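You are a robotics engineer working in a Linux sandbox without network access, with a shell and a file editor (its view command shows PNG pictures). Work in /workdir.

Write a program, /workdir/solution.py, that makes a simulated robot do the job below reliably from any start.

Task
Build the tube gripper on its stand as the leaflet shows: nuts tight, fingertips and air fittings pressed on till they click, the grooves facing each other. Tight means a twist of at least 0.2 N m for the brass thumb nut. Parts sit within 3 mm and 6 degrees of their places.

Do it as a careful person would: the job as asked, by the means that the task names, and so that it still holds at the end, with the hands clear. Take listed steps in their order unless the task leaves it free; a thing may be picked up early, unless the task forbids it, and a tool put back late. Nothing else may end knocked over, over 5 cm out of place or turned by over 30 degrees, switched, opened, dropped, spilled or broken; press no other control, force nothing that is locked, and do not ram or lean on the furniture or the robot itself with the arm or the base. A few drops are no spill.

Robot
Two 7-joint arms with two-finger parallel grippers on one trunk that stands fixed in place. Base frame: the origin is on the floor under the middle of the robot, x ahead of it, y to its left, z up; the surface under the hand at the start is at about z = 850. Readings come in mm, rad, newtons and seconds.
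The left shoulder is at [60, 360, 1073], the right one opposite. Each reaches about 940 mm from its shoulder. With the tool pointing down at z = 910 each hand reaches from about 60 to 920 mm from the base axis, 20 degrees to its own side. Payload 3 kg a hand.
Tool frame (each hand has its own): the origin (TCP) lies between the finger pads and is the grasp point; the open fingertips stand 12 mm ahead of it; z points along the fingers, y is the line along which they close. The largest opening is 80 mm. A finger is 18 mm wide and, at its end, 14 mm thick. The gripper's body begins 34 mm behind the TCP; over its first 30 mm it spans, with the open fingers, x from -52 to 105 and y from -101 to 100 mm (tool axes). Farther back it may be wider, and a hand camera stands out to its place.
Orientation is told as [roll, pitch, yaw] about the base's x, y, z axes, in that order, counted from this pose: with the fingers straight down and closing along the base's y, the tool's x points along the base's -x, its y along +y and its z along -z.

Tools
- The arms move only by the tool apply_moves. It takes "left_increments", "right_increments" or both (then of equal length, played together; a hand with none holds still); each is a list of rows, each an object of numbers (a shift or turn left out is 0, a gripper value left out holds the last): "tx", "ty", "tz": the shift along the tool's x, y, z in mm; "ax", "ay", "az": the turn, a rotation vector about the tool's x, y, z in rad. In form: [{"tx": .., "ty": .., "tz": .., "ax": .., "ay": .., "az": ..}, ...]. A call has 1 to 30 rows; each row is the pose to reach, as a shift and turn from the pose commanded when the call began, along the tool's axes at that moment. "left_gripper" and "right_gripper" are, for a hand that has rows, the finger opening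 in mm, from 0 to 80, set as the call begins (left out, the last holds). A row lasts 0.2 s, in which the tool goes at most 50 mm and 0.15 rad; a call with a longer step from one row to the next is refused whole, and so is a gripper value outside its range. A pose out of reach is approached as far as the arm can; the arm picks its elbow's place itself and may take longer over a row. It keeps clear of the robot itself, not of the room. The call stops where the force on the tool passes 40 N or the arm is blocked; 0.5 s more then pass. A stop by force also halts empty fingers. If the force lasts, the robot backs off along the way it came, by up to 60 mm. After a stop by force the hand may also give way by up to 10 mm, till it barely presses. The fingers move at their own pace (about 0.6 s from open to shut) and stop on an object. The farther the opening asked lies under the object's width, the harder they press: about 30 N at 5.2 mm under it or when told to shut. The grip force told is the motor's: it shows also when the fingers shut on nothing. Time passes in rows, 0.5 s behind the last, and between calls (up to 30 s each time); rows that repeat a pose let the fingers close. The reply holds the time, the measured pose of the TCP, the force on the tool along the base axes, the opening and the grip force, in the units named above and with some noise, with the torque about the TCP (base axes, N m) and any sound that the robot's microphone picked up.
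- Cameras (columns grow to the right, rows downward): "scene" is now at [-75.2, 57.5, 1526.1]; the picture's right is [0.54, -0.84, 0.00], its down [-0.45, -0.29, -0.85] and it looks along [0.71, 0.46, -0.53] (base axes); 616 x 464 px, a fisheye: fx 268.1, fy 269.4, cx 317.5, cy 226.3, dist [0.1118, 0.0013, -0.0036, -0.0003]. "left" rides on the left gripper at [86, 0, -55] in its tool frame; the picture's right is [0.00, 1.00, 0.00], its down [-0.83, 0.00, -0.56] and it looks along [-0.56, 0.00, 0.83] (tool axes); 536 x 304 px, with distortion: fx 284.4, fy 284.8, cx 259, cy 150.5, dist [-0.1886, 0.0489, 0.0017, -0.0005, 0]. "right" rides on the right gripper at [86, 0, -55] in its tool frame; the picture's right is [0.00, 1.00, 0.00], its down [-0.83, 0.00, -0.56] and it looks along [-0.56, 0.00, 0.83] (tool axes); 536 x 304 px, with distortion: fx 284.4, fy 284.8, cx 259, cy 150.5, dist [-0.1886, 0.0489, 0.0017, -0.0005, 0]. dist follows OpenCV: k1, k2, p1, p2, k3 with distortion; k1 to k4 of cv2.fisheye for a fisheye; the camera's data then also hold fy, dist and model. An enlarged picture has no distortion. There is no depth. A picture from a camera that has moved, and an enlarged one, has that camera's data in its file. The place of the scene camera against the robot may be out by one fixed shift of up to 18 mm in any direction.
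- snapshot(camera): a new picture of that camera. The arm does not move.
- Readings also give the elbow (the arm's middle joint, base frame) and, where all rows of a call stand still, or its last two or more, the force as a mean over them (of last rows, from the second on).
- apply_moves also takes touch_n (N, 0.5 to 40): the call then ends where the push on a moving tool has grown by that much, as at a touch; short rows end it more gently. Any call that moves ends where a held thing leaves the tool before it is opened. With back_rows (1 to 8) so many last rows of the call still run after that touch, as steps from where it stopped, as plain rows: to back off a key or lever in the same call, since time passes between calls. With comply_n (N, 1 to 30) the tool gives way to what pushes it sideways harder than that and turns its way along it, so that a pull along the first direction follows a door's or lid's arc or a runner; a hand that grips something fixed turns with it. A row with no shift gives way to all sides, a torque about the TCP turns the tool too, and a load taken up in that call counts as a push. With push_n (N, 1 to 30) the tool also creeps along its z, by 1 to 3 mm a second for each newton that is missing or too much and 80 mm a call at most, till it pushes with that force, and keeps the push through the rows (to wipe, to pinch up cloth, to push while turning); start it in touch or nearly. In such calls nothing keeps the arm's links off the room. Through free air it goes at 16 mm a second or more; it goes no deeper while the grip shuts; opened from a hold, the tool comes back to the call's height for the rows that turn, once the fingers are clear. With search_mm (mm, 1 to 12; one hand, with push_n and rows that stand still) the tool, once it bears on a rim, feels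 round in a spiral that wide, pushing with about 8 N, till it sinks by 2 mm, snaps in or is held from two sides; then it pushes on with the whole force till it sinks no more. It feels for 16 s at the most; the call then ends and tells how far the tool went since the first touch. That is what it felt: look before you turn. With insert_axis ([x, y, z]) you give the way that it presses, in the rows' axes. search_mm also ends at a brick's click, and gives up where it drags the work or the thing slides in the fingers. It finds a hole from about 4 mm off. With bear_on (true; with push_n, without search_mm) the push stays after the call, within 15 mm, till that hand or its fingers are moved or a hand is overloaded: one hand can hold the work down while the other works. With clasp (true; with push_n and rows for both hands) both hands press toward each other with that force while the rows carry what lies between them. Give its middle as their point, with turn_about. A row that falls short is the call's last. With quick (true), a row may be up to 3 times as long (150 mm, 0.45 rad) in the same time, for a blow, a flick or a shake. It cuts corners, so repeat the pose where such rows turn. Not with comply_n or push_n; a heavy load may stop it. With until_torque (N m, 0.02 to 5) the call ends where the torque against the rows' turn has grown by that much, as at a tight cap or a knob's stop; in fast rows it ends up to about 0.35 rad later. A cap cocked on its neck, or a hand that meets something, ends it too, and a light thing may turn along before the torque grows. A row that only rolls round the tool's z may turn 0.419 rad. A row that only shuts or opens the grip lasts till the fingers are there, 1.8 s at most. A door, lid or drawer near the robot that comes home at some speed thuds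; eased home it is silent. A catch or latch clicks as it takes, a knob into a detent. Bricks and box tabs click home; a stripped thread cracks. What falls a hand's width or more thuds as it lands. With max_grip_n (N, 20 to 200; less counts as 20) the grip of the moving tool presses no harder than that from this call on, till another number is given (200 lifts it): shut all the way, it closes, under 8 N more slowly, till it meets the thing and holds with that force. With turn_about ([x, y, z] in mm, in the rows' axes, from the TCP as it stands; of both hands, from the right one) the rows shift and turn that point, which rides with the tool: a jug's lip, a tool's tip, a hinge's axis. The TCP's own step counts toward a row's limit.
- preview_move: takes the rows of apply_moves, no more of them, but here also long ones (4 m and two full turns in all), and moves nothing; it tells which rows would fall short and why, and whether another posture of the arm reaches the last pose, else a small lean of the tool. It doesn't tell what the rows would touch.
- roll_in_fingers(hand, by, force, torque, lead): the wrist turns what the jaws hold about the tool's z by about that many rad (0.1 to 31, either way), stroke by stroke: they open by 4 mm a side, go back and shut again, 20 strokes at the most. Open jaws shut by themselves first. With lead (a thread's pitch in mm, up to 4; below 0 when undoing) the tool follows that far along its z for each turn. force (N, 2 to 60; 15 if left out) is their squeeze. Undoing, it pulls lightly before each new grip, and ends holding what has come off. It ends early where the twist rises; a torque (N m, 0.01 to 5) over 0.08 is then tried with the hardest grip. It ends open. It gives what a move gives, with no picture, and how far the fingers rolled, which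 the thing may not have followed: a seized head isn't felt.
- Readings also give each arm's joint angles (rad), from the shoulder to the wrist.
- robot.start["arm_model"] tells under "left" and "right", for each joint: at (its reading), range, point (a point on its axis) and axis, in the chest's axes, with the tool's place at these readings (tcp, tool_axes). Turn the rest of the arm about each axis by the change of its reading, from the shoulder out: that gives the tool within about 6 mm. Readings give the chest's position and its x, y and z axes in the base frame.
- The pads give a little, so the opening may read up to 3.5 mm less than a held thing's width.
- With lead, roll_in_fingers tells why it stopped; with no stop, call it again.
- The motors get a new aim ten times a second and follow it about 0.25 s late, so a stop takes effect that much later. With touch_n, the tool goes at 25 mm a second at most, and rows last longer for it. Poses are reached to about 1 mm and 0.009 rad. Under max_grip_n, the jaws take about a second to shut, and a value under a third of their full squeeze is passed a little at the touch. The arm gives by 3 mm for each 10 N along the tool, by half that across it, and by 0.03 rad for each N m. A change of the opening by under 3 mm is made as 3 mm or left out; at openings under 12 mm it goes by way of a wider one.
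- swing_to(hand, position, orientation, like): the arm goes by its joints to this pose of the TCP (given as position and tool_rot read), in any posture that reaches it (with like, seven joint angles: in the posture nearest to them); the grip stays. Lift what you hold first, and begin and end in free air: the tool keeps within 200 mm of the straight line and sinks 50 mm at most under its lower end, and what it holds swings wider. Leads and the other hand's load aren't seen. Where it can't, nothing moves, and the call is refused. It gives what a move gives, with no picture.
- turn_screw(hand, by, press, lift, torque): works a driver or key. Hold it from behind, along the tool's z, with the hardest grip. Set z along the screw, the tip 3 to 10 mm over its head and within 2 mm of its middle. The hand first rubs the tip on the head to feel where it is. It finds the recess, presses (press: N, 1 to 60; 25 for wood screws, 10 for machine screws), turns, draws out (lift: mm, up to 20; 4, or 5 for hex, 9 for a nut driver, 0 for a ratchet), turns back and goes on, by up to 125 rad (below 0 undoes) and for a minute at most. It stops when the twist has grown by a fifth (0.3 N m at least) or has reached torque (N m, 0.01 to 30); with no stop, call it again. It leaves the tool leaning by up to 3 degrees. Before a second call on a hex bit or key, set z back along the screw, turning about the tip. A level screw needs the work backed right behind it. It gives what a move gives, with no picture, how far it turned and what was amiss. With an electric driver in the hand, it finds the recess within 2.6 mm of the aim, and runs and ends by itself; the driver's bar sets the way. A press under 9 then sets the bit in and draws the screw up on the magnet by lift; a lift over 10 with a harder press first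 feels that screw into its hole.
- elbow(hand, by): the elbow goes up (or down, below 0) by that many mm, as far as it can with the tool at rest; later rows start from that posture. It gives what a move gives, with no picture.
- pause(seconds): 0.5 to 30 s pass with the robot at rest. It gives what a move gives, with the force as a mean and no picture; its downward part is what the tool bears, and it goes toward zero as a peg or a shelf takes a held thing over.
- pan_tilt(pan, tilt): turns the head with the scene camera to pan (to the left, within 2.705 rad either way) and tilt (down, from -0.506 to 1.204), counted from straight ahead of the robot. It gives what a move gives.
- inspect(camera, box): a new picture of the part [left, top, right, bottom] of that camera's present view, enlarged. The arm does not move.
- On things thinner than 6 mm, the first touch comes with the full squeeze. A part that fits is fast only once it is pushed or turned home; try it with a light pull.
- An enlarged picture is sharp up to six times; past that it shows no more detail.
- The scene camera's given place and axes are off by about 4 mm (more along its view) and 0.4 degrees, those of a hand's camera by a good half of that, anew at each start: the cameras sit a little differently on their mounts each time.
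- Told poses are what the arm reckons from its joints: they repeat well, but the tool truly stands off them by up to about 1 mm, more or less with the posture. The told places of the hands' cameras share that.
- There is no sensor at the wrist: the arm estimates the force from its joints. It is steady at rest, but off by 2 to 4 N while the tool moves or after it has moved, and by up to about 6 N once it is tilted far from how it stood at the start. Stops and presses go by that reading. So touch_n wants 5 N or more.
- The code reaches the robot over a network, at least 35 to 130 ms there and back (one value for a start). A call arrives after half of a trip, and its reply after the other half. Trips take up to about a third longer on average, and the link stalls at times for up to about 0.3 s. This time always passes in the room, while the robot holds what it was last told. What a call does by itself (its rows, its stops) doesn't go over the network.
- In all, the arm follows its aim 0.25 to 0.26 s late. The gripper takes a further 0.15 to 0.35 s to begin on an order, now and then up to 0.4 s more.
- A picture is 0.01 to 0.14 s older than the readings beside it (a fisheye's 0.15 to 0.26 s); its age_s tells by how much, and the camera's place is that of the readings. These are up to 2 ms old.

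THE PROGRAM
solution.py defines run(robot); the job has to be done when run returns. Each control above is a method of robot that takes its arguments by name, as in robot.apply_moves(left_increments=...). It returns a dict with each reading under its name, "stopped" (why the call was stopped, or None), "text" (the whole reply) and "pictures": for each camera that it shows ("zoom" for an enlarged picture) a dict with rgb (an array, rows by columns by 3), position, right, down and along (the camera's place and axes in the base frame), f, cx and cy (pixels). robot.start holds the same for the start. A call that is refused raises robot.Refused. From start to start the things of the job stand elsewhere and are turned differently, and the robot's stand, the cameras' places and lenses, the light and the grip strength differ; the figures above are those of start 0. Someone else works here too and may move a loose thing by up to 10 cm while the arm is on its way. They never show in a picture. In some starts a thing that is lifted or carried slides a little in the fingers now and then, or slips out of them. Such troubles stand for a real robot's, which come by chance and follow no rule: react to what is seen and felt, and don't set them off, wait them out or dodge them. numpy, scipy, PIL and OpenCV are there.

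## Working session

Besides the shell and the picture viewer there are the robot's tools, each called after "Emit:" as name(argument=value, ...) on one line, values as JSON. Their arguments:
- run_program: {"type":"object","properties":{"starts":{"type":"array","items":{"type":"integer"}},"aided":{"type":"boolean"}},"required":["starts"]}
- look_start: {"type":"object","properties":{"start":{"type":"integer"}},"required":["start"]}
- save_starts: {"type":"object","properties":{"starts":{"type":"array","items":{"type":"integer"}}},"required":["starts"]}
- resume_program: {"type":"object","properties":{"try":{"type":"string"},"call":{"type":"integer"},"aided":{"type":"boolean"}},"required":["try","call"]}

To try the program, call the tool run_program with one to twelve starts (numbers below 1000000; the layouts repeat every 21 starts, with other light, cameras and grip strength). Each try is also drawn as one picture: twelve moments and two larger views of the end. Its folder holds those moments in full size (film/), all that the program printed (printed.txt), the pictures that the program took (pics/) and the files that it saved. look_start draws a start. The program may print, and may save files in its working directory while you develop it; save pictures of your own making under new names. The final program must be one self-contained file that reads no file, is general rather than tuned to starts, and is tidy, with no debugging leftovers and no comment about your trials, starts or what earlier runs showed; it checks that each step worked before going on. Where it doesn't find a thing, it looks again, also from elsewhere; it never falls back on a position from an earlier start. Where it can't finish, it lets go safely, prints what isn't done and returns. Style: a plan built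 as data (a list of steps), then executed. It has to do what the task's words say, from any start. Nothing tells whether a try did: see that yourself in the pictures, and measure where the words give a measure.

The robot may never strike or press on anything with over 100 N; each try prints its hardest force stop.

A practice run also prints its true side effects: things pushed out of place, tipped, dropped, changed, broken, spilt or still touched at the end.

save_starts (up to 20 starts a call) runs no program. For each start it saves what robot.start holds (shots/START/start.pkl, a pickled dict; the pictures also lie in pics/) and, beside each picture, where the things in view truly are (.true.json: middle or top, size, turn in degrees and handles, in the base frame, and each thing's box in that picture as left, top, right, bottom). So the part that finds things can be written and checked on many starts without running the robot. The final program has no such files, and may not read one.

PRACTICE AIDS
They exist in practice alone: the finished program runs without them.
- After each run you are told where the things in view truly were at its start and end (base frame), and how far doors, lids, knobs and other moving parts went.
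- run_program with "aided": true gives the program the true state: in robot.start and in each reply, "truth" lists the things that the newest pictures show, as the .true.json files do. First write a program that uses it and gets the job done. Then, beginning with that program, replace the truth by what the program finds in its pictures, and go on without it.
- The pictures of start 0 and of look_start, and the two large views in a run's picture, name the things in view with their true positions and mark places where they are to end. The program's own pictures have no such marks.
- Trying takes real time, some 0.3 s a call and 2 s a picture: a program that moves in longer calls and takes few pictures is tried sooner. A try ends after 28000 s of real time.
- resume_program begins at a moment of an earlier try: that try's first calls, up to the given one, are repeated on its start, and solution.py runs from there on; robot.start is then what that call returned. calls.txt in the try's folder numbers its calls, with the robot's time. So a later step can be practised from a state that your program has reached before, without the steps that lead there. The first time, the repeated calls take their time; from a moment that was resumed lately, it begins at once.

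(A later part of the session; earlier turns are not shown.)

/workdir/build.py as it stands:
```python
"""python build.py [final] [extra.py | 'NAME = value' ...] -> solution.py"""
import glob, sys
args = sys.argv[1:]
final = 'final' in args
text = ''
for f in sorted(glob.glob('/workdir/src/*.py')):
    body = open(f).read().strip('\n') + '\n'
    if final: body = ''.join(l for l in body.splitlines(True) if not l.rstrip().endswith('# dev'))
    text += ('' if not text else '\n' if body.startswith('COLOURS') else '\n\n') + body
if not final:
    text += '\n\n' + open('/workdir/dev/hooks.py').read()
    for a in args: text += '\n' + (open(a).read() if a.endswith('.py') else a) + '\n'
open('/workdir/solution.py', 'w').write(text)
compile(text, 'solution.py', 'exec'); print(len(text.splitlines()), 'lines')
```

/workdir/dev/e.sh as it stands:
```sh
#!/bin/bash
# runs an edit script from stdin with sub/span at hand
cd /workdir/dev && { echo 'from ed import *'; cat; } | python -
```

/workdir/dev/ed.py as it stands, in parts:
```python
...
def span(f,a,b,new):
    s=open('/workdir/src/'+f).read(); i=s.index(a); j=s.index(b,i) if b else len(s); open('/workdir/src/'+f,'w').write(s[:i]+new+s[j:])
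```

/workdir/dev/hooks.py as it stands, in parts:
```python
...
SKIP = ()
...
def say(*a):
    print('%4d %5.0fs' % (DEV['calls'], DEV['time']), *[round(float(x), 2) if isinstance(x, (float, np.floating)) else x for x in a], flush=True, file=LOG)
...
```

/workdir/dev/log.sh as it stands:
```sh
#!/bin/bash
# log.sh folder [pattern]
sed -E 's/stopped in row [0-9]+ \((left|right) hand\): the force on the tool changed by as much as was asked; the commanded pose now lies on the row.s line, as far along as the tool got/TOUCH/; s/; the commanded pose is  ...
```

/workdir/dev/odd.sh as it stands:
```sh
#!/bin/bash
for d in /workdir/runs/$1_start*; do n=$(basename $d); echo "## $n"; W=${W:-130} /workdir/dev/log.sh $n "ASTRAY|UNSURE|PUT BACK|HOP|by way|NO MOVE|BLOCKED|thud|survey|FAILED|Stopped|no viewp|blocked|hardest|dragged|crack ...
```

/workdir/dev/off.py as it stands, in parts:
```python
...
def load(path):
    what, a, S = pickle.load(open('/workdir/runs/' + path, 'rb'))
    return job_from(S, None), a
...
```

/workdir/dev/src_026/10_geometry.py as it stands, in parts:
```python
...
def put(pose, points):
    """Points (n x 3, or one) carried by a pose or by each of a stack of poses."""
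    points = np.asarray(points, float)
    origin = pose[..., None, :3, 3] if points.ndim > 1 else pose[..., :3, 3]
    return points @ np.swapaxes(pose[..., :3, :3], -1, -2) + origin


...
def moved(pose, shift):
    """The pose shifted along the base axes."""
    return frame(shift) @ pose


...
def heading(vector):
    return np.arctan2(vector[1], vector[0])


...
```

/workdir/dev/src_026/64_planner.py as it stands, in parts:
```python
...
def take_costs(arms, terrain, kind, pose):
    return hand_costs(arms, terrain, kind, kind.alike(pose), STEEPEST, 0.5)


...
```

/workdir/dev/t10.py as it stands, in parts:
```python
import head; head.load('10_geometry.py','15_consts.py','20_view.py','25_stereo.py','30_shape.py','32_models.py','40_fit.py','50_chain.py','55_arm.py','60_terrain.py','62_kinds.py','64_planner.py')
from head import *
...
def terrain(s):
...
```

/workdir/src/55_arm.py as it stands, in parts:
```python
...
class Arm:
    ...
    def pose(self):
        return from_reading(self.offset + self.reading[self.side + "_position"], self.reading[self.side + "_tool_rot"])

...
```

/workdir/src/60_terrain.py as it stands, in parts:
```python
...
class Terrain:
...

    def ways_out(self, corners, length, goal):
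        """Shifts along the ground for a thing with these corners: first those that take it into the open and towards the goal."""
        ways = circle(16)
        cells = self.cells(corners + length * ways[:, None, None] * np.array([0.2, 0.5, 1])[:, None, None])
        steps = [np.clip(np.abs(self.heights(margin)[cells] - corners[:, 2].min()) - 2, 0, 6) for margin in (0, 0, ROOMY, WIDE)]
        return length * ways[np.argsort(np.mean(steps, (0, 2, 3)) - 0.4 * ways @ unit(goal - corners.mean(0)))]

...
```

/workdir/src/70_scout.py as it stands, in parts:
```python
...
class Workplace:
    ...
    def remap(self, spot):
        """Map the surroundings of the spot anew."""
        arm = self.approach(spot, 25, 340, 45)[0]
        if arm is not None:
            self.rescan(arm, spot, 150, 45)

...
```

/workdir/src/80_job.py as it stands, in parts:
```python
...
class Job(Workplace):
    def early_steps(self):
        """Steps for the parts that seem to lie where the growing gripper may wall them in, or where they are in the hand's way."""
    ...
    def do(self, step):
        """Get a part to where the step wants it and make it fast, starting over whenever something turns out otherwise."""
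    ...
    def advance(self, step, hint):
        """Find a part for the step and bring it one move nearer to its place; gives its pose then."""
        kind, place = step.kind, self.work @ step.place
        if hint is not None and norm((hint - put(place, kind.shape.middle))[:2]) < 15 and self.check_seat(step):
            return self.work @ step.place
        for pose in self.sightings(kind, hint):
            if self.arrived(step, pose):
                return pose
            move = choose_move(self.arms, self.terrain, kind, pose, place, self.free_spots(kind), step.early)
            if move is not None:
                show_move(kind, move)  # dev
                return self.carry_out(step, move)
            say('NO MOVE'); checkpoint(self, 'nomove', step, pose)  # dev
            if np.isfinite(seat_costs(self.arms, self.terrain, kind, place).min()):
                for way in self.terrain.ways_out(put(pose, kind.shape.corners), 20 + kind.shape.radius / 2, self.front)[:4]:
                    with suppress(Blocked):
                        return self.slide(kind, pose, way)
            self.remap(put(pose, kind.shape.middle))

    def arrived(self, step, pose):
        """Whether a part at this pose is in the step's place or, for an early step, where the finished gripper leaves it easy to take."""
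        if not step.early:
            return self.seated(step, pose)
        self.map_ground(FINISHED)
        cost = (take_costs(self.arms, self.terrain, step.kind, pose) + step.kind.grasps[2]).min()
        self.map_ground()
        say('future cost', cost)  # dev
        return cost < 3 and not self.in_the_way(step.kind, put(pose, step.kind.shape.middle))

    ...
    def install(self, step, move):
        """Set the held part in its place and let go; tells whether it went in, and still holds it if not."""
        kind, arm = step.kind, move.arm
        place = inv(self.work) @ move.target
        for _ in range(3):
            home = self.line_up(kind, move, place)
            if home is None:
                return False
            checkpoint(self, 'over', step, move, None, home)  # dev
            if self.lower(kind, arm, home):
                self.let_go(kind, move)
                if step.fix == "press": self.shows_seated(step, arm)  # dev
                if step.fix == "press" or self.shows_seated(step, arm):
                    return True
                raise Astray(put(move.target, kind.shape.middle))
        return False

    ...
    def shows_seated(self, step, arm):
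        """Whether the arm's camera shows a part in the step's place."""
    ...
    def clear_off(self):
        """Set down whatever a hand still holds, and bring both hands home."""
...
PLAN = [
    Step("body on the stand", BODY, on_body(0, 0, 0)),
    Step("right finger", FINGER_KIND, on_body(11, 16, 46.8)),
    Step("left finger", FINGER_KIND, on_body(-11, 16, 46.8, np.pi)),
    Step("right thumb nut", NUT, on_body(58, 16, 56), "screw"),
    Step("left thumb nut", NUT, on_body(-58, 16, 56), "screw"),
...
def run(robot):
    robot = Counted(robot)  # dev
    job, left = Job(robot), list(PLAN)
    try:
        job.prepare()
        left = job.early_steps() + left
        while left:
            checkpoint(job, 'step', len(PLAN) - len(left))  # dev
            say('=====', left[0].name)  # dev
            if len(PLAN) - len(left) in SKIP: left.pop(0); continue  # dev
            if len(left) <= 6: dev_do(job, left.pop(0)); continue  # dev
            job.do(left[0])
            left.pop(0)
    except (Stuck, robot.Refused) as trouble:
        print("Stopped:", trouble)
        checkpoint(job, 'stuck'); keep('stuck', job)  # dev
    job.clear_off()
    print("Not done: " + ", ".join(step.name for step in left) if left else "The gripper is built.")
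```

View /tmp/m.png

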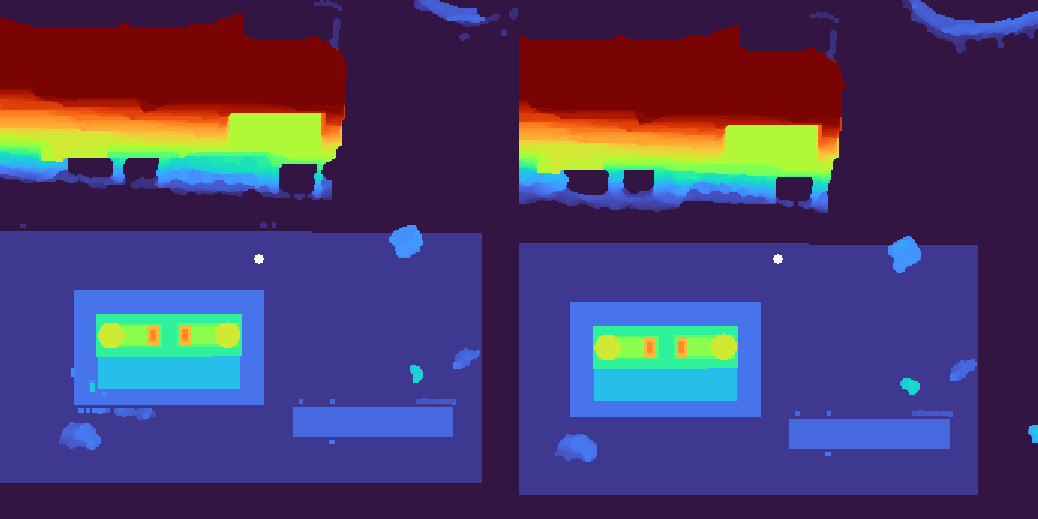

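```bash
cd /workdir && dev/e.sh <<'EOF'
span('80_job.py', "                for way in self.terrain.ways_out(", "                    with suppress(Blocked)", '''                for way in self.ways_out(kind, pose):
''')
sub('80_job.py', '''    def arrived(self''', '''    def ways_out(self, kind, pose):
        """Shifts along the ground for a part that no hand can take: first those that lead to where one can."""
        ways = self.terrain.open_ways(put(pose, kind.shape.corners), 20 + kind.shape.radius / 2, self.front)[:6]
        return sorted(ways, key=lambda way: np.isinf(take_costs(self.arms, self.terrain, kind, moved(pose, 1.5 * way)).min()))

    def arrived(self''')
sub('60_terrain.py', "def ways_out(", "def open_ways(")
EOF
python build.py; cd dev; cat > t28.py <<'EOF'
from off import *
import glob
for f in sorted(glob.glob('/workdir/runs/02[3-7]_*/state/*_nomove.pkl')):
    job, (i, pose) = load(f[14:]); kind = PLAN[i].kind
    a = job.terrain.open_ways(put(pose, kind.shape.corners), 20 + kind.shape.radius / 2, job.front)[:6]
    c = [take_costs(job.arms, job.terrain, kind, moved(pose, 1.5 * w)).min() for w in a]
    print(f[14:-11].replace('/state', ''), kind.name, pose[:2, 3].round(), '%.1f' % take_costs(job.arms, job.terrain, kind, pose).min(), [(int(np.degrees(heading(w))), round(float(x), 1)) for w, x in zip(a, c)])
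job, _ = load('027_start27/state/0087_step.pkl'); print([(s.name, s.early_from) for s in job.early_steps()])
EOF
python t28.py | cut -c1-220
```

```text
1909 lines
023_start1/0604 fingertip [774.  -1.] inf [(-157, inf), (180, inf), (157, inf), (-135, 1.3), (135, inf), (-112, inf)]
023_start7/0527 thumb nut [819.  90.] inf [(-112, inf), (-135, inf), (-90, inf), (-157, inf), (112, 0.8), (135, 2.1)]
023_start9/0751 air fitting [ 533. -100.] inf [(157, 0.1), (180, 0.1), (135, 0.1), (-157, 0.1), (112, 0.1), (-135, 0.1)]
024_start0/0201 thumb nut [878. 155.] inf [(-112, inf), (-90, inf), (-135, inf), (-67, 3.4), (-157, inf), (112, inf)]
024_start0/0527 thumb nut [878. 156.] inf [(-112, inf), (-90, inf), (-135, inf), (-67, inf), (112, inf), (-157, inf)]
024_start0/0664 thumb nut [878. 156.] inf [(-112, inf), (-90, inf), (-135, inf), (-67, inf), (112, inf), (-157, inf)]
024_start11/0579 fingertip [791.  84.] inf [(-90, inf), (-67, inf), (90, 0.8), (-45, inf), (-22, inf), (67, 1.4)]
024_start11/0661 fingertip [791.  84.] inf [(-90, inf), (-67, inf), (90, 0.8), (-45, inf), (67, 1.7), (44, inf)]
024_start11/0742 fingertip [791.  84.] inf [(-67, inf), (-90, inf), (-45, inf), (90, 0.8), (67, 1.6), (44, inf)]
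024_start14/0101 gripper body [732. 416.] inf [(-135, 0.2), (-157, 0.2), (-112, 0.2), (180, 0.2), (157, 0.2), (135, 0.2)]
024_start14/0237 gripper body [732. 416.] inf [(-135, 0.2), (-157, 0.2), (-112, 0.2), (180, 0.2), (157, 0.2), (135, 0.2)]
024_start14/0354 gripper body [732. 416.] inf [(-135, 0.2), (-157, 0.2), (-112, 0.2), (180, 0.2), (157, 0.2), (135, 0.2)]
024_start14/0363 gripper body [732. 416.] inf [(-135, 0.2), (-157, 0.2), (-112, 0.2), (180, 0.2), (157, 0.2), (135, 0.2)]
025_start14/0169 gripper body [732. 416.] inf [(-135, 0.2), (-157, 0.2), (-112, 0.2), (180, 0.2), (157, 0.2), (135, 0.2)]
025_start14/0187 gripper body [726. 410.] inf [(-135, 0.2), (-157, 0.2), (-112, 0.2), (180, 0.2), (157, 0.2), (135, 0.2)]
025_start14/0206 gripper body [725. 409.] inf [(-135, 0.2), (-157, 0.2), (-112, 0.2), (180, 0.2), (157, 0.2), (-90, inf)]
025_start14/0225 gripper body [725. 409.] inf [(-135, 0.2), (-157, 0.2), (-112, 0.2), (180, 0.2), (157, 0.2), (135, 0.2)]
025_start14/0244 gripper body [725. 409.] inf [(-135, 0.2), (-157, 0.2), (-112, 0.2), (180, 0.2), (157, 0.2), (135, 0.2)]
025_start14/0263 gripper body [725. 409.] inf [(-135, 0.2), (-157, 0.2), (-112, 0.2), (180, 0.2), (157, 0.2), (-90, inf)]
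025_start14/0282 gripper body [725. 409.] inf [(-135, 0.2), (-157, 0.2), (-112, 0.2), (180, 0.2), (157, 0.2), (135, 0.2)]
025_start14/0300 gripper body [724. 409.] inf [(-157, 0.2), (-135, 0.2), (-112, 0.2), (180, 0.2), (157, 0.2), (-90, inf)]
025_start14/0318 gripper body [721. 408.] inf [(-135, 0.2), (-157, 0.2), (-112, 0.2), (180, 0.2), (-90, inf), (157, 0.2)]
025_start14/0337 gripper body [720. 407.] inf [(-135, 0.2), (-157, 0.2), (-112, 0.2), (180, 0.2), (-90, inf), (157, 0.2)]
025_start14/0356 gripper body [717. 405.] inf [(-135, 0.2), (-157, 0.2), (-112, 0.2), (-90, inf), (180, 0.2), (157, 0.2)]
025_start14/0375 gripper body [717. 405.] inf [(-157, 0.2), (-112, 0.2), (-135, 0.2), (180, 0.2), (-90, inf), (157, 0.2)]
025_start14/0392 gripper body [717. 405.] inf [(-135, 0.2), (-157, 0.2), (-112, 0.2), (180, 0.2), (-90, inf), (157, 0.2)]
025_start14/0411 gripper body [717. 405.] inf [(-135, 0.2), (-157, 0.2), (180, 0.2), (-112, 0.2), (-90, inf), (157, 0.2)]
025_start14/0430 gripper body [717. 405.] inf [(-157, 0.2), (-135, 0.2), (180, 0.2), (-112, 0.2), (-90, inf), (157, 0.2)]
025_start14/0449 gripper body [717. 405.] inf [(-135, 0.2), (-157, 0.2), (-112, 0.2), (180, 0.2), (-90, inf), (157, 0.2)]
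026_start14/0170 gripper body [732. 416.] inf [(-157, 0.2), (-135, 0.2), (180, 0.2), (-112, 0.2), (157, 0.2), (135, 0.2)]
026_start18/0826 air fitting [513.  17.] inf [(180, 0.0), (-157, 0.0), (157, 0.0), (-135, 0.0), (135, 0.0), (-112, 0.1)]
026_start19/0179 finger [515. 111.] inf [(180, 0.1), (-157, 0.1), (-135, inf), (157, 0.1), (-112, inf), (-90, inf)]
026_start6/0792 air fitting [ 570. -168.] 0.1 [(135, 0.1), (157, 0.1), (180, 0.1), (112, 0.4), (90, 0.2), (-157, 0.1)]
026_start6/0810 air fitting [ 559. -168.] 0.1 [(112, 0.1), (135, 0.1), (90, 0.7), (-135, 0.1), (157, 0.1), (-112, 0.1)]
026_start6/0826 air fitting [ 550. -168.] 0.1 [(90, 0.1), (112, 0.1), (67, 0.2), (44, 0.3), (-90, 0.1), (-112, 0.1)]
027_start27/0755 air fitting [ 569. -169.] 0.0 [(135, 0.1), (157, 0.0), (180, 0.0), (112, 0.2), (90, 0.1), (-157, 0.0)]
027_start27/0773 air fitting [ 558. -169.] 0.1 [(112, 0.1), (135, 0.1), (90, 0.9), (-135, 0.1), (-112, 0.1), (67, 0.1)]
027_start27/0791 air fitting [ 549. -168.] 0.0 [(90, 0.1), (67, 0.2), (112, 0.0), (44, 1.5), (22, inf), (-90, 0.0)]
027_start27/0827 air fitting [ 551. -167.] 0.1 [(90, 0.2), (112, 0.1), (67, 0.6), (44, 0.1), (-90, 0.1), (-112, 0.1)]
027_start27/0846 air fitting [ 549. -166.] 0.1 [(90, 0.6), (112, 0.1), (67, 0.6), (44, 0.1), (-90, 0.1), (-112, 0.1)]
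027_start27/0865 air fitting [ 549. -165.] 0.1 [(90, 0.5), (112, 0.1), (67, 0.6), (44, 0.1), (-90, 0.1), (-112, 0.1)]
027_start27/0901 air fitting [ 547. -165.] 0.1 [(90, 0.1), (67, 0.1), (112, 0.1), (44, 0.1), (-112, 0.1), (-90, 0.1)]
027_start27/0920 air fitting [ 540. -162.] 0.1 [(90, 0.1), (67, 0.1), (44, 0.1), (22, 0.1), (-90, 0.1), (-67, 0.1)]
027_start28/0727 fingertip [808. -30.] inf [(90, inf), (67, inf), (-112, 0.5), (-90, 2.8), (112, inf), (-67, inf)]
027_start28/0769 fingertip [820. -52.] inf [(-157, 0.2), (-135, 0.2), (112, inf), (180, 0.4), (135, inf), (-112, 2.4)]
027_start35/0174 gripper body [730. 416.] inf [(-157, 0.2), (-135, 0.2), (-112, 0.2), (180, 0.2), (157, 0.2), (135, 0.2)]
027_start39/0888 air fitting [511.  19.] inf [(180, 0.0), (-157, 0.0), (157, 0.0), (-135, 0.0), (135, 0.0), (-112, 0.1)]
   0     0s likely finger [(0.6, [602.0, 331.0]), (0.51, [507.0, 226.0]), (0.28, [548.0, -35.0]), (0.28, [962.0, -305.0])]
   0     0s likely thumb nut [(0.84, [681.0, -284.0]), (0.46, [837.0, -295.0]), (0.45, [837.0, -296.0]), (0.41, [526.0, 214.0])]
   0     0s likely fingertip [(0.77, [815.0, -75.0]), (0.63, [770.0, 10.0])]
   0     0s likely air fitting [(0.61, [565.0, -155.0]), (0.61, [565.0, -155.0]), (0.52, [512.0, 132.0]), (0.47, [512.0, 132.0])]
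   0     0s likely jaw sensor [(0.62, [593.0, -349.0]), (0.61, [555.0, -1.0]), (0.27, [621.0, 277.0]), (0.15, [502.0, 136.0])]
[('fingertip into the open', array([814.55, -75.03, 863.74])), ('fingertip into the open', array([770.33,   9.86, 872.06])), ('jaw sensor into the open', array([554.54,  -1.26, 880.63]))]
```

```bash
cd /workdir && dev/e.sh <<'EOF'
sub('80_job.py', '''            self.remap(put(pose, kind.shape.middle))

''', '''            for spot in (put(pose, kind.shape.middle), place[:3, 3]):
                self.remap(spot)

''')
sub('80_job.py', '''                if step.fix == "press": self.shows_seated(step, arm)  # dev
''', '')
span('80_job.py', "            if len(PLAN) - len(left) in SKIP", "    except (Stuck, robot.Refused)", '''            try:
                job.do(left[0])
            except Stuck:
                say('FAILED', left[0].name)  # dev
                if not left[0].early:
                    raise
                job.clear_off()
            left.pop(0)
''')
EOF
python build.py; tail -32 src/80_job.py
```

```text
1913 lines
    Step("right fingertip", TIP, on_body(13.1, 16, 89), "press"),
    Step("left fingertip", TIP, on_body(-13.1, 16, 89, np.pi), "press"),
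    Step("right air fitting", FITTING, on_body(18, -26, 9), "press"),
    Step("left air fitting", FITTING, on_body(-18, -26, 9), "press"),
    Step("right jaw sensor", SENSOR, on_body(54, -26, 4)),
    Step("left jaw sensor", SENSOR, on_body(-54, -26, 4)),
]
FINISHED = reduce(lambda shape, step: shape.joined(step.kind.shape, step.place), PLAN, STAND.shape)


def run(robot):
    robot = Counted(robot)  # dev
    job, left = Job(robot), list(PLAN)
    try:
        job.prepare()
        left = job.early_steps() + left
        while left:
            checkpoint(job, 'step', len(PLAN) - len(left))  # dev
            say('=====', left[0].name)  # dev
            try:
                job.do(left[0])
            except Stuck:
                say('FAILED', left[0].name)  # dev
                if not left[0].early:
                    raise
                job.clear_off()
            left.pop(0)
    except (Stuck, robot.Refused) as trouble:
        print("Stopped:", trouble)
        checkpoint(job, 'stuck'); keep('stuck', job)  # dev
    job.clear_off()
    print("Not done: " + ", ".join(step.name for step in left) if left else "The gripper is built.")
```

Emit:
run_program(starts=[21,24,26,29,30,32,33,34])

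```text
start 21: the program ran to its end; ended at 1179 s after 775 calls; force stops 0; side effects: grip nut0 on the floor; picture: runs/028_start21/film.png
truly, at the start (base frame, mm): service stand middle [782.0, 154.0, 873.0], turned -89.0 degrees; gripper body middle [840.0, 390.0, 891.0], turned -22.0 degrees; gripper finger middle [609.0, 423.0, 877.0], turned 99.0 degrees; jaw sensor middle [739.0, -145.0, 879.0], turned -31.0 degrees; gripper finger middle [660.0, 144.0, 885.0], turned 121.0 degrees; jaw sensor middle [619.0, -85.0, 871.0], turned -56.0 degrees; grooved fingertip middle [785.0, -53.0, 869.0], turned -79.0 degrees; brass thumb nut middle [798.0, -124.0, 866.0], turned 55.0 degrees; air fitting middle [683.0, 88.0, 865.0], turned 68.0 degrees; grooved fingertip middle [761.0, 18.0, 869.0], turned -174.0 degrees; brass thumb nut middle [879.0, 154.0, 866.0], turned 101.0 degrees; air fitting middle [850.0, -146.0, 865.0], turned -94.0 degrees; gripper kit board middle [774.0, 154.0, 860.0], turned -89.0 degrees
truly, at the end (base frame, mm): service stand middle [782.0, 154.0, 873.0], turned -89.0 degrees; gripper body middle [777.0, 153.0, 908.0], turned -89.0 degrees; gripper finger middle [794.0, 114.0, 949.0], turned -89.0 degrees; jaw sensor middle [739.0, -146.0, 879.0], turned -31.0 degrees; gripper finger middle [793.0, 192.0, 949.0], turned 91.0 degrees; jaw sensor middle [619.0, -85.0, 871.0], turned -56.0 degrees; grooved fingertip middle [786.0, -54.0, 869.0], turned -79.0 degrees; brass thumb nut middle [406.0, -774.0, 8.0], turned -161.0 degrees; air fitting middle [685.0, 86.0, 865.0], turned -20.0 degrees; grooved fingertip middle [761.0, 18.0, 869.0], turned -174.0 degrees; brass thumb nut middle [794.0, 96.0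, 939.0], turned -35.0 degrees; air fitting middle [851.0, -146.0, 865.0], turned -13.0 degrees; blank tube middle [671.0, 626.0, 905.0], turned -90.0 degrees; sample tube middle [671.0, 678.0, 905.0], turned -90.0 degrees
Stopped: found no thumb nut that a hand could take
Not done: left thumb nut, right fingertip, left fingertip, right air fitting, left air fitting, right jaw sensor, left jaw sensor

start 24: the program ran to its end; ended at 1633 s after 1033 calls; force stops 0; side effects: none; picture: runs/028_start24/film.png
truly, at the start (base frame, mm): service stand middle [683.0, 139.0, 873.0], turned -90.0 degrees; gripper body middle [719.0, 440.0, 891.0], turned 68.0 degrees; gripper finger middle [552.0, 356.0, 885.0], turned 88.0 degrees; jaw sensor middle [528.0, 87.0, 871.0], turned -98.0 degrees; gripper finger middle [564.0, 137.0, 885.0], turned -98.0 degrees; jaw sensor middle [518.0, 44.0, 871.0], turned -133.0 degrees; grooved fingertip middle [706.0, -125.0, 869.0], turned 99.0 degrees; brass thumb nut middle [797.0, 264.0, 866.0], turned -126.0 degrees; air fitting middle [715.0, -187.0, 857.0], turned -32.0 degrees; grooved fingertip middle [799.0, -53.0, 869.0], turned 74.0 degrees; brass thumb nut middle [662.0, -114.0, 866.0], turned 5.0 degrees; air fitting middle [624.0, -198.0, 857.0], turned 23.0 degrees; gripper kit board middle [675.0, 139.0, 860.0], turned -90.0 degrees; blank tube middle [571.0, 626.0, 905.0], turned -90.0 degrees
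truly, at the end (base frame, mm): service stand middle [684.0, 139.0, 873.0], turned -90.0 degrees; gripper body middle [679.0, 139.0, 908.0], turned -91.0 degrees; gripper finger middle [696.0, 178.0, 949.0], turned 90.0 degrees; jaw sensor middle [654.0, 193.0, 900.0], turned -75.0 degrees; gripper finger middle [695.0, 100.0, 949.0], turned -90.0 degrees; jaw sensor middle [652.0, 85.0, 900.0], turned -118.0 degrees; grooved fingertip middle [695.0, 125.0, 975.0], turned -91.0 degrees; brass thumb nut middle [696.0, 197.0, 939.0], turned -176.0 degrees; air fitting middle [653.0, 157.0, 898.0], turned -169.0 degrees; grooved fingertip middle [696.0, 152.0, 975.0], turned 90.0 degrees; brass thumb nut middle [695.0, 81.0, 939.0], turned -16.0 degrees; air fitting middle [653.0, 121.0, 898.0], turned -124.0 degrees; blank tube middle [571.0, 626.0, 905.0], turned -90.0 degrees; sample tube middle [571.0, 678.0, 905.0], turned -90.0 degrees; cream tube rack middle [585.0, 690.0, 881.0], turned -90.0 degrees
The gripper is built.

start 26: the program ran to its end; ended at 1538 s after 947 calls; force stops 0; side effects: none; picture: runs/028_start26/film.png
truly, at the start (base frame, mm): service stand middle [618.0, 60.0, 873.0], turned -90.0 degrees; gripper body middle [654.0, 308.0, 891.0], turned -61.0 degrees; gripper finger middle [513.0, 264.0, 885.0], turned 91.0 degrees; jaw sensor middle [500.0, -132.0, 879.0], turned -114.0 degrees; gripper finger middle [521.0, 162.0, 885.0], turned 117.0 degrees; jaw sensor middle [720.0, -232.0, 879.0], turned 144.0 degrees; grooved fingertip middle [727.0, 95.0, 869.0], turned -79.0 degrees; brass thumb nut middle [731.0, -13.0, 866.0], turned -135.0 degrees; air fitting middle [474.0, 32.0, 859.0], turned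 -162.0 degrees; grooved fingertip middle [668.0, -229.0, 869.0], turned -166.0 degrees; brass thumb nut middle [668.0, -133.0, 866.0], turned -153.0 degrees; air fitting middle [588.0, 180.0, 865.0], turned 36.0 degrees; gripper leaflet middle [892.0, 125.0, 983.0], turned -95.0 degrees; gripper kit board middle [610.0, 60.0, 860.0], turned -90.0 degrees; bottle cap middle [890.0, 485.0, 968.0], turned -105.0 degrees; conical flask middle [790.0, 500.0, 922.0], turned -90.0 degrees
truly, at the end (base frame, mm): service stand middle [618.0, 60.0, 873.0], turned -90.0 degrees; gripper body middle [614.0, 61.0, 908.0], turned -90.0 degrees; gripper finger middle [630.0, 22.0, 949.0], turned -90.0 degrees; jaw sensor middle [588.0, 115.0, 900.0], turned -63.0 degrees; gripper finger middle [630.0, 99.0, 949.0], turned 91.0 degrees; jaw sensor middle [588.0, 6.0, 900.0], turned 137.0 degrees; grooved fingertip middle [630.0, 47.0, 975.0], turned -90.0 degrees; brass thumb nut middle [630.0, 119.0, 939.0], turned -141.0 degrees; air fitting middle [588.0, 79.0, 898.0], turned -157.0 degrees; grooved fingertip middle [631.0, 74.0, 975.0], turned 90.0 degrees; brass thumb nut middle [630.0, 3.0, 939.0], turned -155.0 degrees; air fitting middle [588.0, 43.0, 898.0], turned 156.0 degrees; sample tube middle [521.0, 578.0, 905.0], turned -90.0 degrees; cream tube rack middle [535.0, 590.0, 881.0], turned -90.0 degrees; lab beaker middle [680.0, 540.0, 897.0], turned -70.0 degrees
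The gripper is built.

start 29: the program ran to its end; ended at 1420 s after 898 calls; force stops 0; side effects: none; picture: runs/028_start29/film.png
truly, at the start (base frame, mm): service stand middle [618.0, 210.0, 873.0], turned -90.0 degrees; gripper body middle [699.0, 487.0, 891.0], turned -96.0 degrees; gripper finger middle [501.0, 463.0, 885.0], turned 123.0 degrees; jaw sensor middle [575.0, 31.0, 879.0], turned -137.0 degrees; gripper finger middle [486.0, 328.0, 885.0], turned -93.0 degrees; jaw sensor middle [486.0, -29.0, 879.0], turned 17.0 degrees; grooved fingertip middle [770.0, 67.0, 861.0], turned 115.0 degrees; brass thumb nut middle [635.0, 373.0, 866.0], turned 129.0 degrees; air fitting middle [552.0, -140.0, 857.0], turned 22.0 degrees; grooved fingertip middle [754.0, -79.0, 859.0], turned 91.0 degrees; brass thumb nut middle [765.0, 252.0, 858.0], turned 16.0 degrees; air fitting middle [603.0, -96.0, 865.0], turned -17.0 degrees; gripper kit board middle [610.0, 210.0, 860.0], turned -90.0 degrees; blank tube middle [521.0, 676.0, 905.0], turned -90.0 degrees; lab beaker middle [680.0, 690.0, 897.0], turned -70.0 degrees; gripper leaflet middle [902.0, 296.0, 983.0], turned -90.0 degrees
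truly, at the end (base frame, mm): service stand middle [618.0, 209.0, 873.0], turned -90.0 degrees; gripper body middle [614.0, 209.0, 908.0], turned -90.0 degrees; gripper finger middle [630.0, 248.0, 949.0], turned 91.0 degrees; jaw sensor middle [589.0, 155.0, 900.0], turned -144.0 degrees; gripper finger middle [630.0, 171.0, 949.0], turned -90.0 degrees; jaw sensor middle [588.0, 263.0, 900.0], turned 67.0 degrees; grooved fingertip middle [630.0, 196.0, 975.0], turned -90.0 degrees; brass thumb nut middle [630.0, 151.0, 939.0], turned 21.0 degrees; air fitting middle [588.0, 191.0, 898.0], turned -177.0 degrees; grooved fingertip middle [630.0, 223.0, 975.0], turned 90.0 degrees; brass thumb nut middle [630.0, 267.0, 939.0], turned -34.0 degrees; air fitting middle [588.0, 227.0, 898.0], turned 145.0 degrees; blank tube middle [521.0, 676.0, 905.0], turned -90.0 degrees; sample tube middle [521.0, 728.0, 905.0], turned -90.0 degrees; cream tube rack middle [535.0, 740.0, 881.0], turned -90.0 degrees
The gripper is built.

start 30: the program ran to its end; ended at 1827 s after 1111 calls; force stops 0; side effects: none; picture: runs/028_start30/film.png
truly, at the start (base frame, mm): service stand middle [663.0, 188.0, 873.0], turned -88.0 degrees; gripper body middle [692.0, 486.0, 891.0], turned -10.0 degrees; gripper finger middle [568.0, 551.0, 877.0], turned 145.0 degrees; jaw sensor middle [637.0, -36.0, 879.0], turned -111.0 degrees; gripper finger middle [539.0, 468.0, 885.0], turned 141.0 degrees; jaw sensor middle [614.0, -104.0, 879.0], turned -145.0 degrees; grooved fingertip middle [811.0, 45.0, 860.0], turned -27.0 degrees; brass thumb nut middle [780.0, -50.0, 866.0], turned -52.0 degrees; air fitting middle [528.0, -113.0, 857.0], turned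 158.0 degrees; grooved fingertip middle [811.0, 94.0, 859.0], turned -178.0 degrees; brass thumb nut middle [654.0, 40.0, 866.0], turned 72.0 degrees; air fitting middle [554.0, 251.0, 865.0], turned -33.0 degrees; gripper kit board middle [655.0, 188.0, 860.0], turned -88.0 degrees; gripper leaflet middle [941.0, 267.0, 983.0], turned -89.0 degrees
truly, at the end (base frame, mm): service stand middle [663.0, 188.0, 873.0], turned -88.0 degrees; gripper body middle [659.0, 188.0, 908.0], turned -88.0 degrees; gripper finger middle [673.0, 228.0, 949.0], turned 93.0 degrees; jaw sensor middle [635.0, 133.0, 900.0], turned -79.0 degrees; gripper finger middle [676.0, 150.0, 949.0], turned -87.0 degrees; jaw sensor middle [630.0, 241.0, 900.0], turned -98.0 degrees; grooved fingertip middle [675.0, 176.0, 975.0], turned -88.0 degrees; brass thumb nut middle [672.0, 247.0, 939.0], turned -21.0 degrees; air fitting middle [633.0, 169.0, 898.0], turned -7.0 degrees; grooved fingertip middle [674.0, 202.0, 975.0], turned 92.0 degrees; brass thumb nut middle [677.0, 131.0, 939.0], turned 55.0 degrees; air fitting middle [632.0, 205.0, 898.0], turned 157.0 degrees
The gripper is built.

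start 32: the program ran to its end; ended at 1511 s after 949 calls; force stops 0; side effects: none; picture: runs/028_start32/film.png
truly, at the start (base frame, mm): service stand middle [668.0, 60.0, 873.0], turned -90.0 degrees; gripper body middle [686.0, 398.0, 889.0], turned -169.0 degrees; gripper finger middle [568.0, 57.0, 885.0], turned 3.0 degrees; jaw sensor middle [724.0, -290.0, 871.0], turned -44.0 degrees; gripper finger middle [564.0, 271.0, 885.0], turned -127.0 degrees; jaw sensor middle [553.0, 114.0, 879.0], turned -116.0 degrees; grooved fingertip middle [803.0, 81.0, 860.0], turned 76.0 degrees; brass thumb nut middle [732.0, -220.0, 866.0], turned -56.0 degrees; air fitting middle [514.0, -56.0, 857.0], turned 28.0 degrees; grooved fingertip middle [778.0, -61.0, 869.0], turned -63.0 degrees; brass thumb nut middle [823.0, -163.0, 858.0], turned -13.0 degrees; air fitting middle [627.0, -301.0, 857.0], turned 116.0 degrees; gripper kit board middle [660.0, 60.0, 860.0], turned -90.0 degrees; blank tube middle [571.0, 526.0, 905.0], turned -90.0 degrees; sample tube middle [571.0, 578.0, 905.0], turned -90.0 degrees; glass test tube middle [597.0, 577.0, 905.0], turned -90.0 degrees
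truly, at the end (base frame, mm): service stand middle [669.0, 60.0, 873.0], turned -90.0 degrees; gripper body middle [665.0, 60.0, 908.0], turned -90.0 degrees; gripper finger middle [681.0, 99.0, 949.0], turned 91.0 degrees; jaw sensor middle [639.0, 114.0, 900.0], turned 12.0 degrees; gripper finger middle [681.0, 22.0, 949.0], turned -90.0 degrees; jaw sensor middle [639.0, 6.0, 900.0], turned -84.0 degrees; grooved fingertip middle [681.0, 74.0, 975.0], turned 91.0 degrees; brass thumb nut middle [681.0, 2.0, 939.0], turned -71.0 degrees; air fitting middle [639.0, 42.0, 898.0], turned 121.0 degrees; grooved fingertip middle [681.0, 47.0, 975.0], turned -90.0 degrees; brass thumb nut middle [681.0, 118.0, 939.0], turned 14.0 degrees; air fitting middle [639.0, 78.0, 898.0], turned 150.0 degrees; blank tube middle [571.0, 526.0, 905.0], turned -90.0 degrees; sample tube middle [571.0, 578.0, 905.0], turned -90.0 degrees; glass test tube middle [597.0, 577.0, 905.0], turned -90.0 degrees; cream tube rack middle [585.0, 590.0, 881.0], turned -90.0 degrees
The gripper is built.

start 33: the program ran to its end; ended at 1532 s after 981 calls; force stops 0; side effects: none; picture: runs/028_start33/film.png
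truly, at the start (base frame, mm): service stand middle [653.0, 45.0, 873.0], turned -90.0 degrees; gripper body middle [704.0, 247.0, 891.0], turned 16.0 degrees; gripper finger middle [551.0, 155.0, 885.0], turned 29.0 degrees; jaw sensor middle [550.0, -122.0, 879.0], turned -146.0 degrees; gripper finger middle [654.0, 428.0, 877.0], turned -143.0 degrees; jaw sensor middle [616.0, -204.0, 879.0], turned -57.0 degrees; grooved fingertip middle [784.0, -2.0, 860.0], turned 0.0 degrees; brass thumb nut middle [737.0, -202.0, 866.0], turned -107.0 degrees; air fitting middle [549.0, 216.0, 865.0], turned -46.0 degrees; grooved fingertip middle [741.0, 137.0, 869.0], turned -53.0 degrees; brass thumb nut middle [761.0, -155.0, 866.0], turned 15.0 degrees; air fitting middle [724.0, -262.0, 865.0], turned -52.0 degrees; blank tube middle [571.0, 526.0, 905.0], turned -90.0 degrees; gripper kit board middle [645.0, 45.0, 860.0], turned -90.0 degrees; sample tube middle [571.0, 578.0, 905.0], turned -90.0 degrees; glass test tube middle [597.0, 577.0, 905.0], turned -90.0 degrees
truly, at the end (base frame, mm): service stand middle [653.0, 45.0, 873.0], turned -90.0 degrees; gripper body middle [649.0, 45.0, 908.0], turned -90.0 degrees; gripper finger middle [665.0, 7.0, 949.0], turned -90.0 degrees; jaw sensor middle [623.0, -8.0, 900.0], turned -101.0 degrees; gripper finger middle [665.0, 84.0, 949.0], turned 91.0 degrees; jaw sensor middle [623.0, 100.0, 900.0], turned -42.0 degrees; grooved fingertip middle [665.0, 32.0, 975.0], turned -90.0 degrees; brass thumb nut middle [665.0, -13.0, 939.0], turned -120.0 degrees; air fitting middle [623.0, 63.0, 898.0], turned 141.0 degrees; grooved fingertip middle [666.0, 59.0, 975.0], turned 90.0 degrees; brass thumb nut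 middle [665.0, 103.0, 939.0], turned -11.0 degrees; air fitting middle [623.0, 27.0, 898.0], turned -167.0 degrees; blank tube middle [571.0, 526.0, 905.0], turned -90.0 degrees; sample tube middle [571.0, 578.0, 905.0], turned -90.0 degrees; glass test tube middle [597.0, 577.0, 905.0], turned -90.0 degrees; cream tube rack middle [585.0, 590.0, 881.0], turned -90.0 degrees
The gripper is built.

start 34: the program ran to its end; ended at 1738 s after 1037 calls; force stops 0; side effects: none; picture: runs/028_start34/film.png
truly, at the start (base frame, mm): service stand middle [674.0, 75.0, 873.0], turned -91.0 degrees; gripper body middle [748.0, 347.0, 891.0], turned 118.0 degrees; gripper finger middle [551.0, 220.0, 885.0], turned 147.0 degrees; jaw sensor middle [637.0, -199.0, 879.0], turned 139.0 degrees; gripper finger middle [629.0, 272.0, 885.0], turned 166.0 degrees; jaw sensor middle [516.0, -121.0, 871.0], turned -123.0 degrees; grooved fingertip middle [716.0, -142.0, 869.0], turned -32.0 degrees; brass thumb nut middle [789.0, 12.0, 866.0], turned -80.0 degrees; air fitting middle [513.0, 7.0, 857.0], turned 16.0 degrees; grooved fingertip middle [815.0, -78.0, 860.0], turned 62.0 degrees; brass thumb nut middle [807.0, 63.0, 863.0], turned 86.0 degrees; air fitting middle [549.0, -270.0, 857.0], turned -148.0 degrees; gripper kit board middle [666.0, 75.0, 860.0], turned -91.0 degrees; blank tube middle [571.0, 526.0, 905.0], turned -90.0 degrees
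truly, at the end (base frame, mm): service stand middle [674.0, 75.0, 873.0], turned -91.0 degrees; gripper body middle [671.0, 75.0, 908.0], turned -91.0 degrees; gripper finger middle [687.0, 113.0, 949.0], turned 90.0 degrees; jaw sensor middle [646.0, 129.0, 900.0], turned 124.0 degrees; gripper finger middle [686.0, 36.0, 949.0], turned -90.0 degrees; jaw sensor middle [644.0, 21.0, 900.0], turned -80.0 degrees; grooved fingertip middle [687.0, 88.0, 975.0], turned 89.0 degrees; brass thumb nut middle [686.0, 16.0, 939.0], turned 57.0 degrees; air fitting middle [644.0, 57.0, 898.0], turned 133.0 degrees; grooved fingertip middle [686.0, 61.0, 975.0], turned -90.0 degrees; brass thumb nut middle [687.0, 132.0, 939.0], turned -1.0 degrees; air fitting middle [645.0, 93.0, 898.0], turned 178.0 degrees; blank tube middle [571.0, 526.0, 905.0], turned -90.0 degrees; sample tube middle [571.0, 578.0, 905.0], turned -90.0 degrees; glass test tube middle [597.0, 577.0, 905.0], turned -90.0 degrees; cream tube rack middle [585.0, 590.0, 881.0], turned -90.0 degrees
The gripper is built.
```

```bash
cd /workdir; N=12 W=150 dev/odd.sh 028 | grep -v "examine.*UNSURE"; W=200 dev/log.sh 028_start21 | grep -v swung | awk '$1<=480' | grep -A45 "===== right thumb" | tail -32
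```

```text
## 028_start21
 109 146s ASTRAY (array([776.72, 104.8 , 914.44]),)
 215 340s by way of home
 217 345s by way of home
 217 345s PUT BACK
 243 390s ASTRAY (array([637.45, 356.81, 929.6 ]),)
 520 834s SOUND heard: thud 'thud'
 520 834s ASTRAY (array([706.73, -76.61, 1003.8 ]),)
 558 889s ASTRAY (array([569.73, 8.18, 913.77]),)
 559 890s SOUND heard: thud 'thud'
## 028_start24
 267 414s ASTRAY (array([696.31, 177.01, 948.92]),)
 747 1139s pregrasp fingertip 0.08 score -34 col 0.20 at [467.8 -90.4 861.9] up [0.01 0. 1. ] low 850.8 d [-2.71 0.16 -0.17] [-0. 0. 0.] deg UNSURE
 747 1139s ASTRAY (array([470.53, -90.53, 862.1 ]),)
## 028_start26
 885 1433s ASTRAY (array([548.26, 10.62, 964.64]),)
## 028_start29
 747 1148s HOP None [0.8 -0.57 -0.04] [-0. -0. -0.01] [-0.07 0.7 0.53 1.46 0.07 1.53 -2.42] [0.27 0.63 0.08 1.45 0.31 1.57 -2.58]
 747 1148s by way of home
 752 1163s HOP None [-0.4 -0.47 -1.54] [0. -0. -0.] [-0.08 0.66 0.54 1.43 0.08 1.61 -2.41] [0.26 0.6 0.08 1.41 0.31 1.65 -2.55]
 752 1163s by way of home
 752 1163s BLOCKED
## 028_start30
 858 1374s NO MOVE
 865 1393s dragged [-25.55 10.58 0. ] None
## 028_start32
## 028_start33
## 028_start34
 934 1543s by way of home
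 323 531s ===== right thumb nut
 323 531s likely thumb nut [(0.83, [568.0, -3.0]), (0.83, [568.0, -3.0]), (0.82, [568.0, -3.0]), (0.8, [801.0, -125.0])]
 338 557s examine right thumb nut 0.75 score 50 col 0.88 at [566.5 0.8 859.7] up [0.02 0.02 1. ] low 851.6
 338 557s move left final width 25.2 tcp in part [-0. 0. 14.] pick [1. 15.] put [0. -44.] to [795. 94. 931.] up [-0. 0. 1.] cpu 119 mem 184
 345 580s pregrasp thumb nut 0.70 score 41 col 0.85 at [566.6 -0.2 859.5] up [-0.02 -0. 1. ] low 851.3 d [0.11 -1.03 0.32] [-0.1 -0.1 0.4] deg
 348 584s descent None [-0.45 -0.28 -0.08] gap 25.0 25.2
 352 592s work 0.77 score 312 at [782. 152.7 917.8] up [0. 0. 1.] low 859.5 d [0.22 0.89 0.11] [-0. -0. 0.5] deg
 354 593s in hand thumb nut 0.73 score 44 col 0.78 at [795.3 95.4 960.1] up [-0.01 -0. 1. ] low 952.0 d [0.33 -0.32 0.08] [0.2 0.4 0. ] deg
 354 593s room 2.14
 358 598s lower TOUCH [-0.23 0.46 6.57] [-0.6, -1.1, 0.2]
 361 600s work 0.74 score 229 at [781.7 152.4 917.9] up [0. 0. 1.] low 859.6 d [-0.32 -0.28 0.1 ] [0. -0. 0.] deg
 361 600s seat thumb nut 0.78 score 52 at [795.3 94.7 945. ] up [-0. -0.01 1. ] low 937.0 d [0.09 0.13 5.64] [0. 0.6 0. ] deg
 369 610s nut thumb nut 0.75 score 46 col 0.92 at [795.7 95.2 945.4] up [0. -0. 1.] low 937.4 d [0.44 0.58 -0.3 ] [-0. 0.3 -0. ] deg
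 389 638s nut thumb nut 0.78 score 51 col 0.92 at [795.5 95. 944. ] up [0. -0.01 1. ] low 935.9 d [-0.14 -0.19 -1.44] [-0.2 0.2 0. ] deg
 409 667s nut thumb nut 0.76 score 49 col 0.92 at [795.4 94.8 942.8] up [0.01 -0.01 1. ] low 934.7 d [-0.13 -0.17 -1.2 ] [-0.2 0.1 0. ] deg
 429 695s nut thumb nut 0.73 score 44 at [795.5 95. 941.8] up [0.01 -0.01 1. ] low 933.7 d [0.11 0.15 -0.99] [-0.1 0.1 0. ] deg
 449 723s nut thumb nut 0.75 score 47 at [795.4 94.9 940.5] up [0.01 -0.01 1. ] low 932.5 d [-0.08 -0.11 -1.22] [-0.1 -0.1 0. ] deg
 469 750s nut thumb nut 0.71 score 41 col 0.92 at [795.2 94.6 939.1] up [0.01 -0.01 1. ] low 931.0 d [-0.22 -0.29 -1.41] [-0. -0.1 0. ] deg
```

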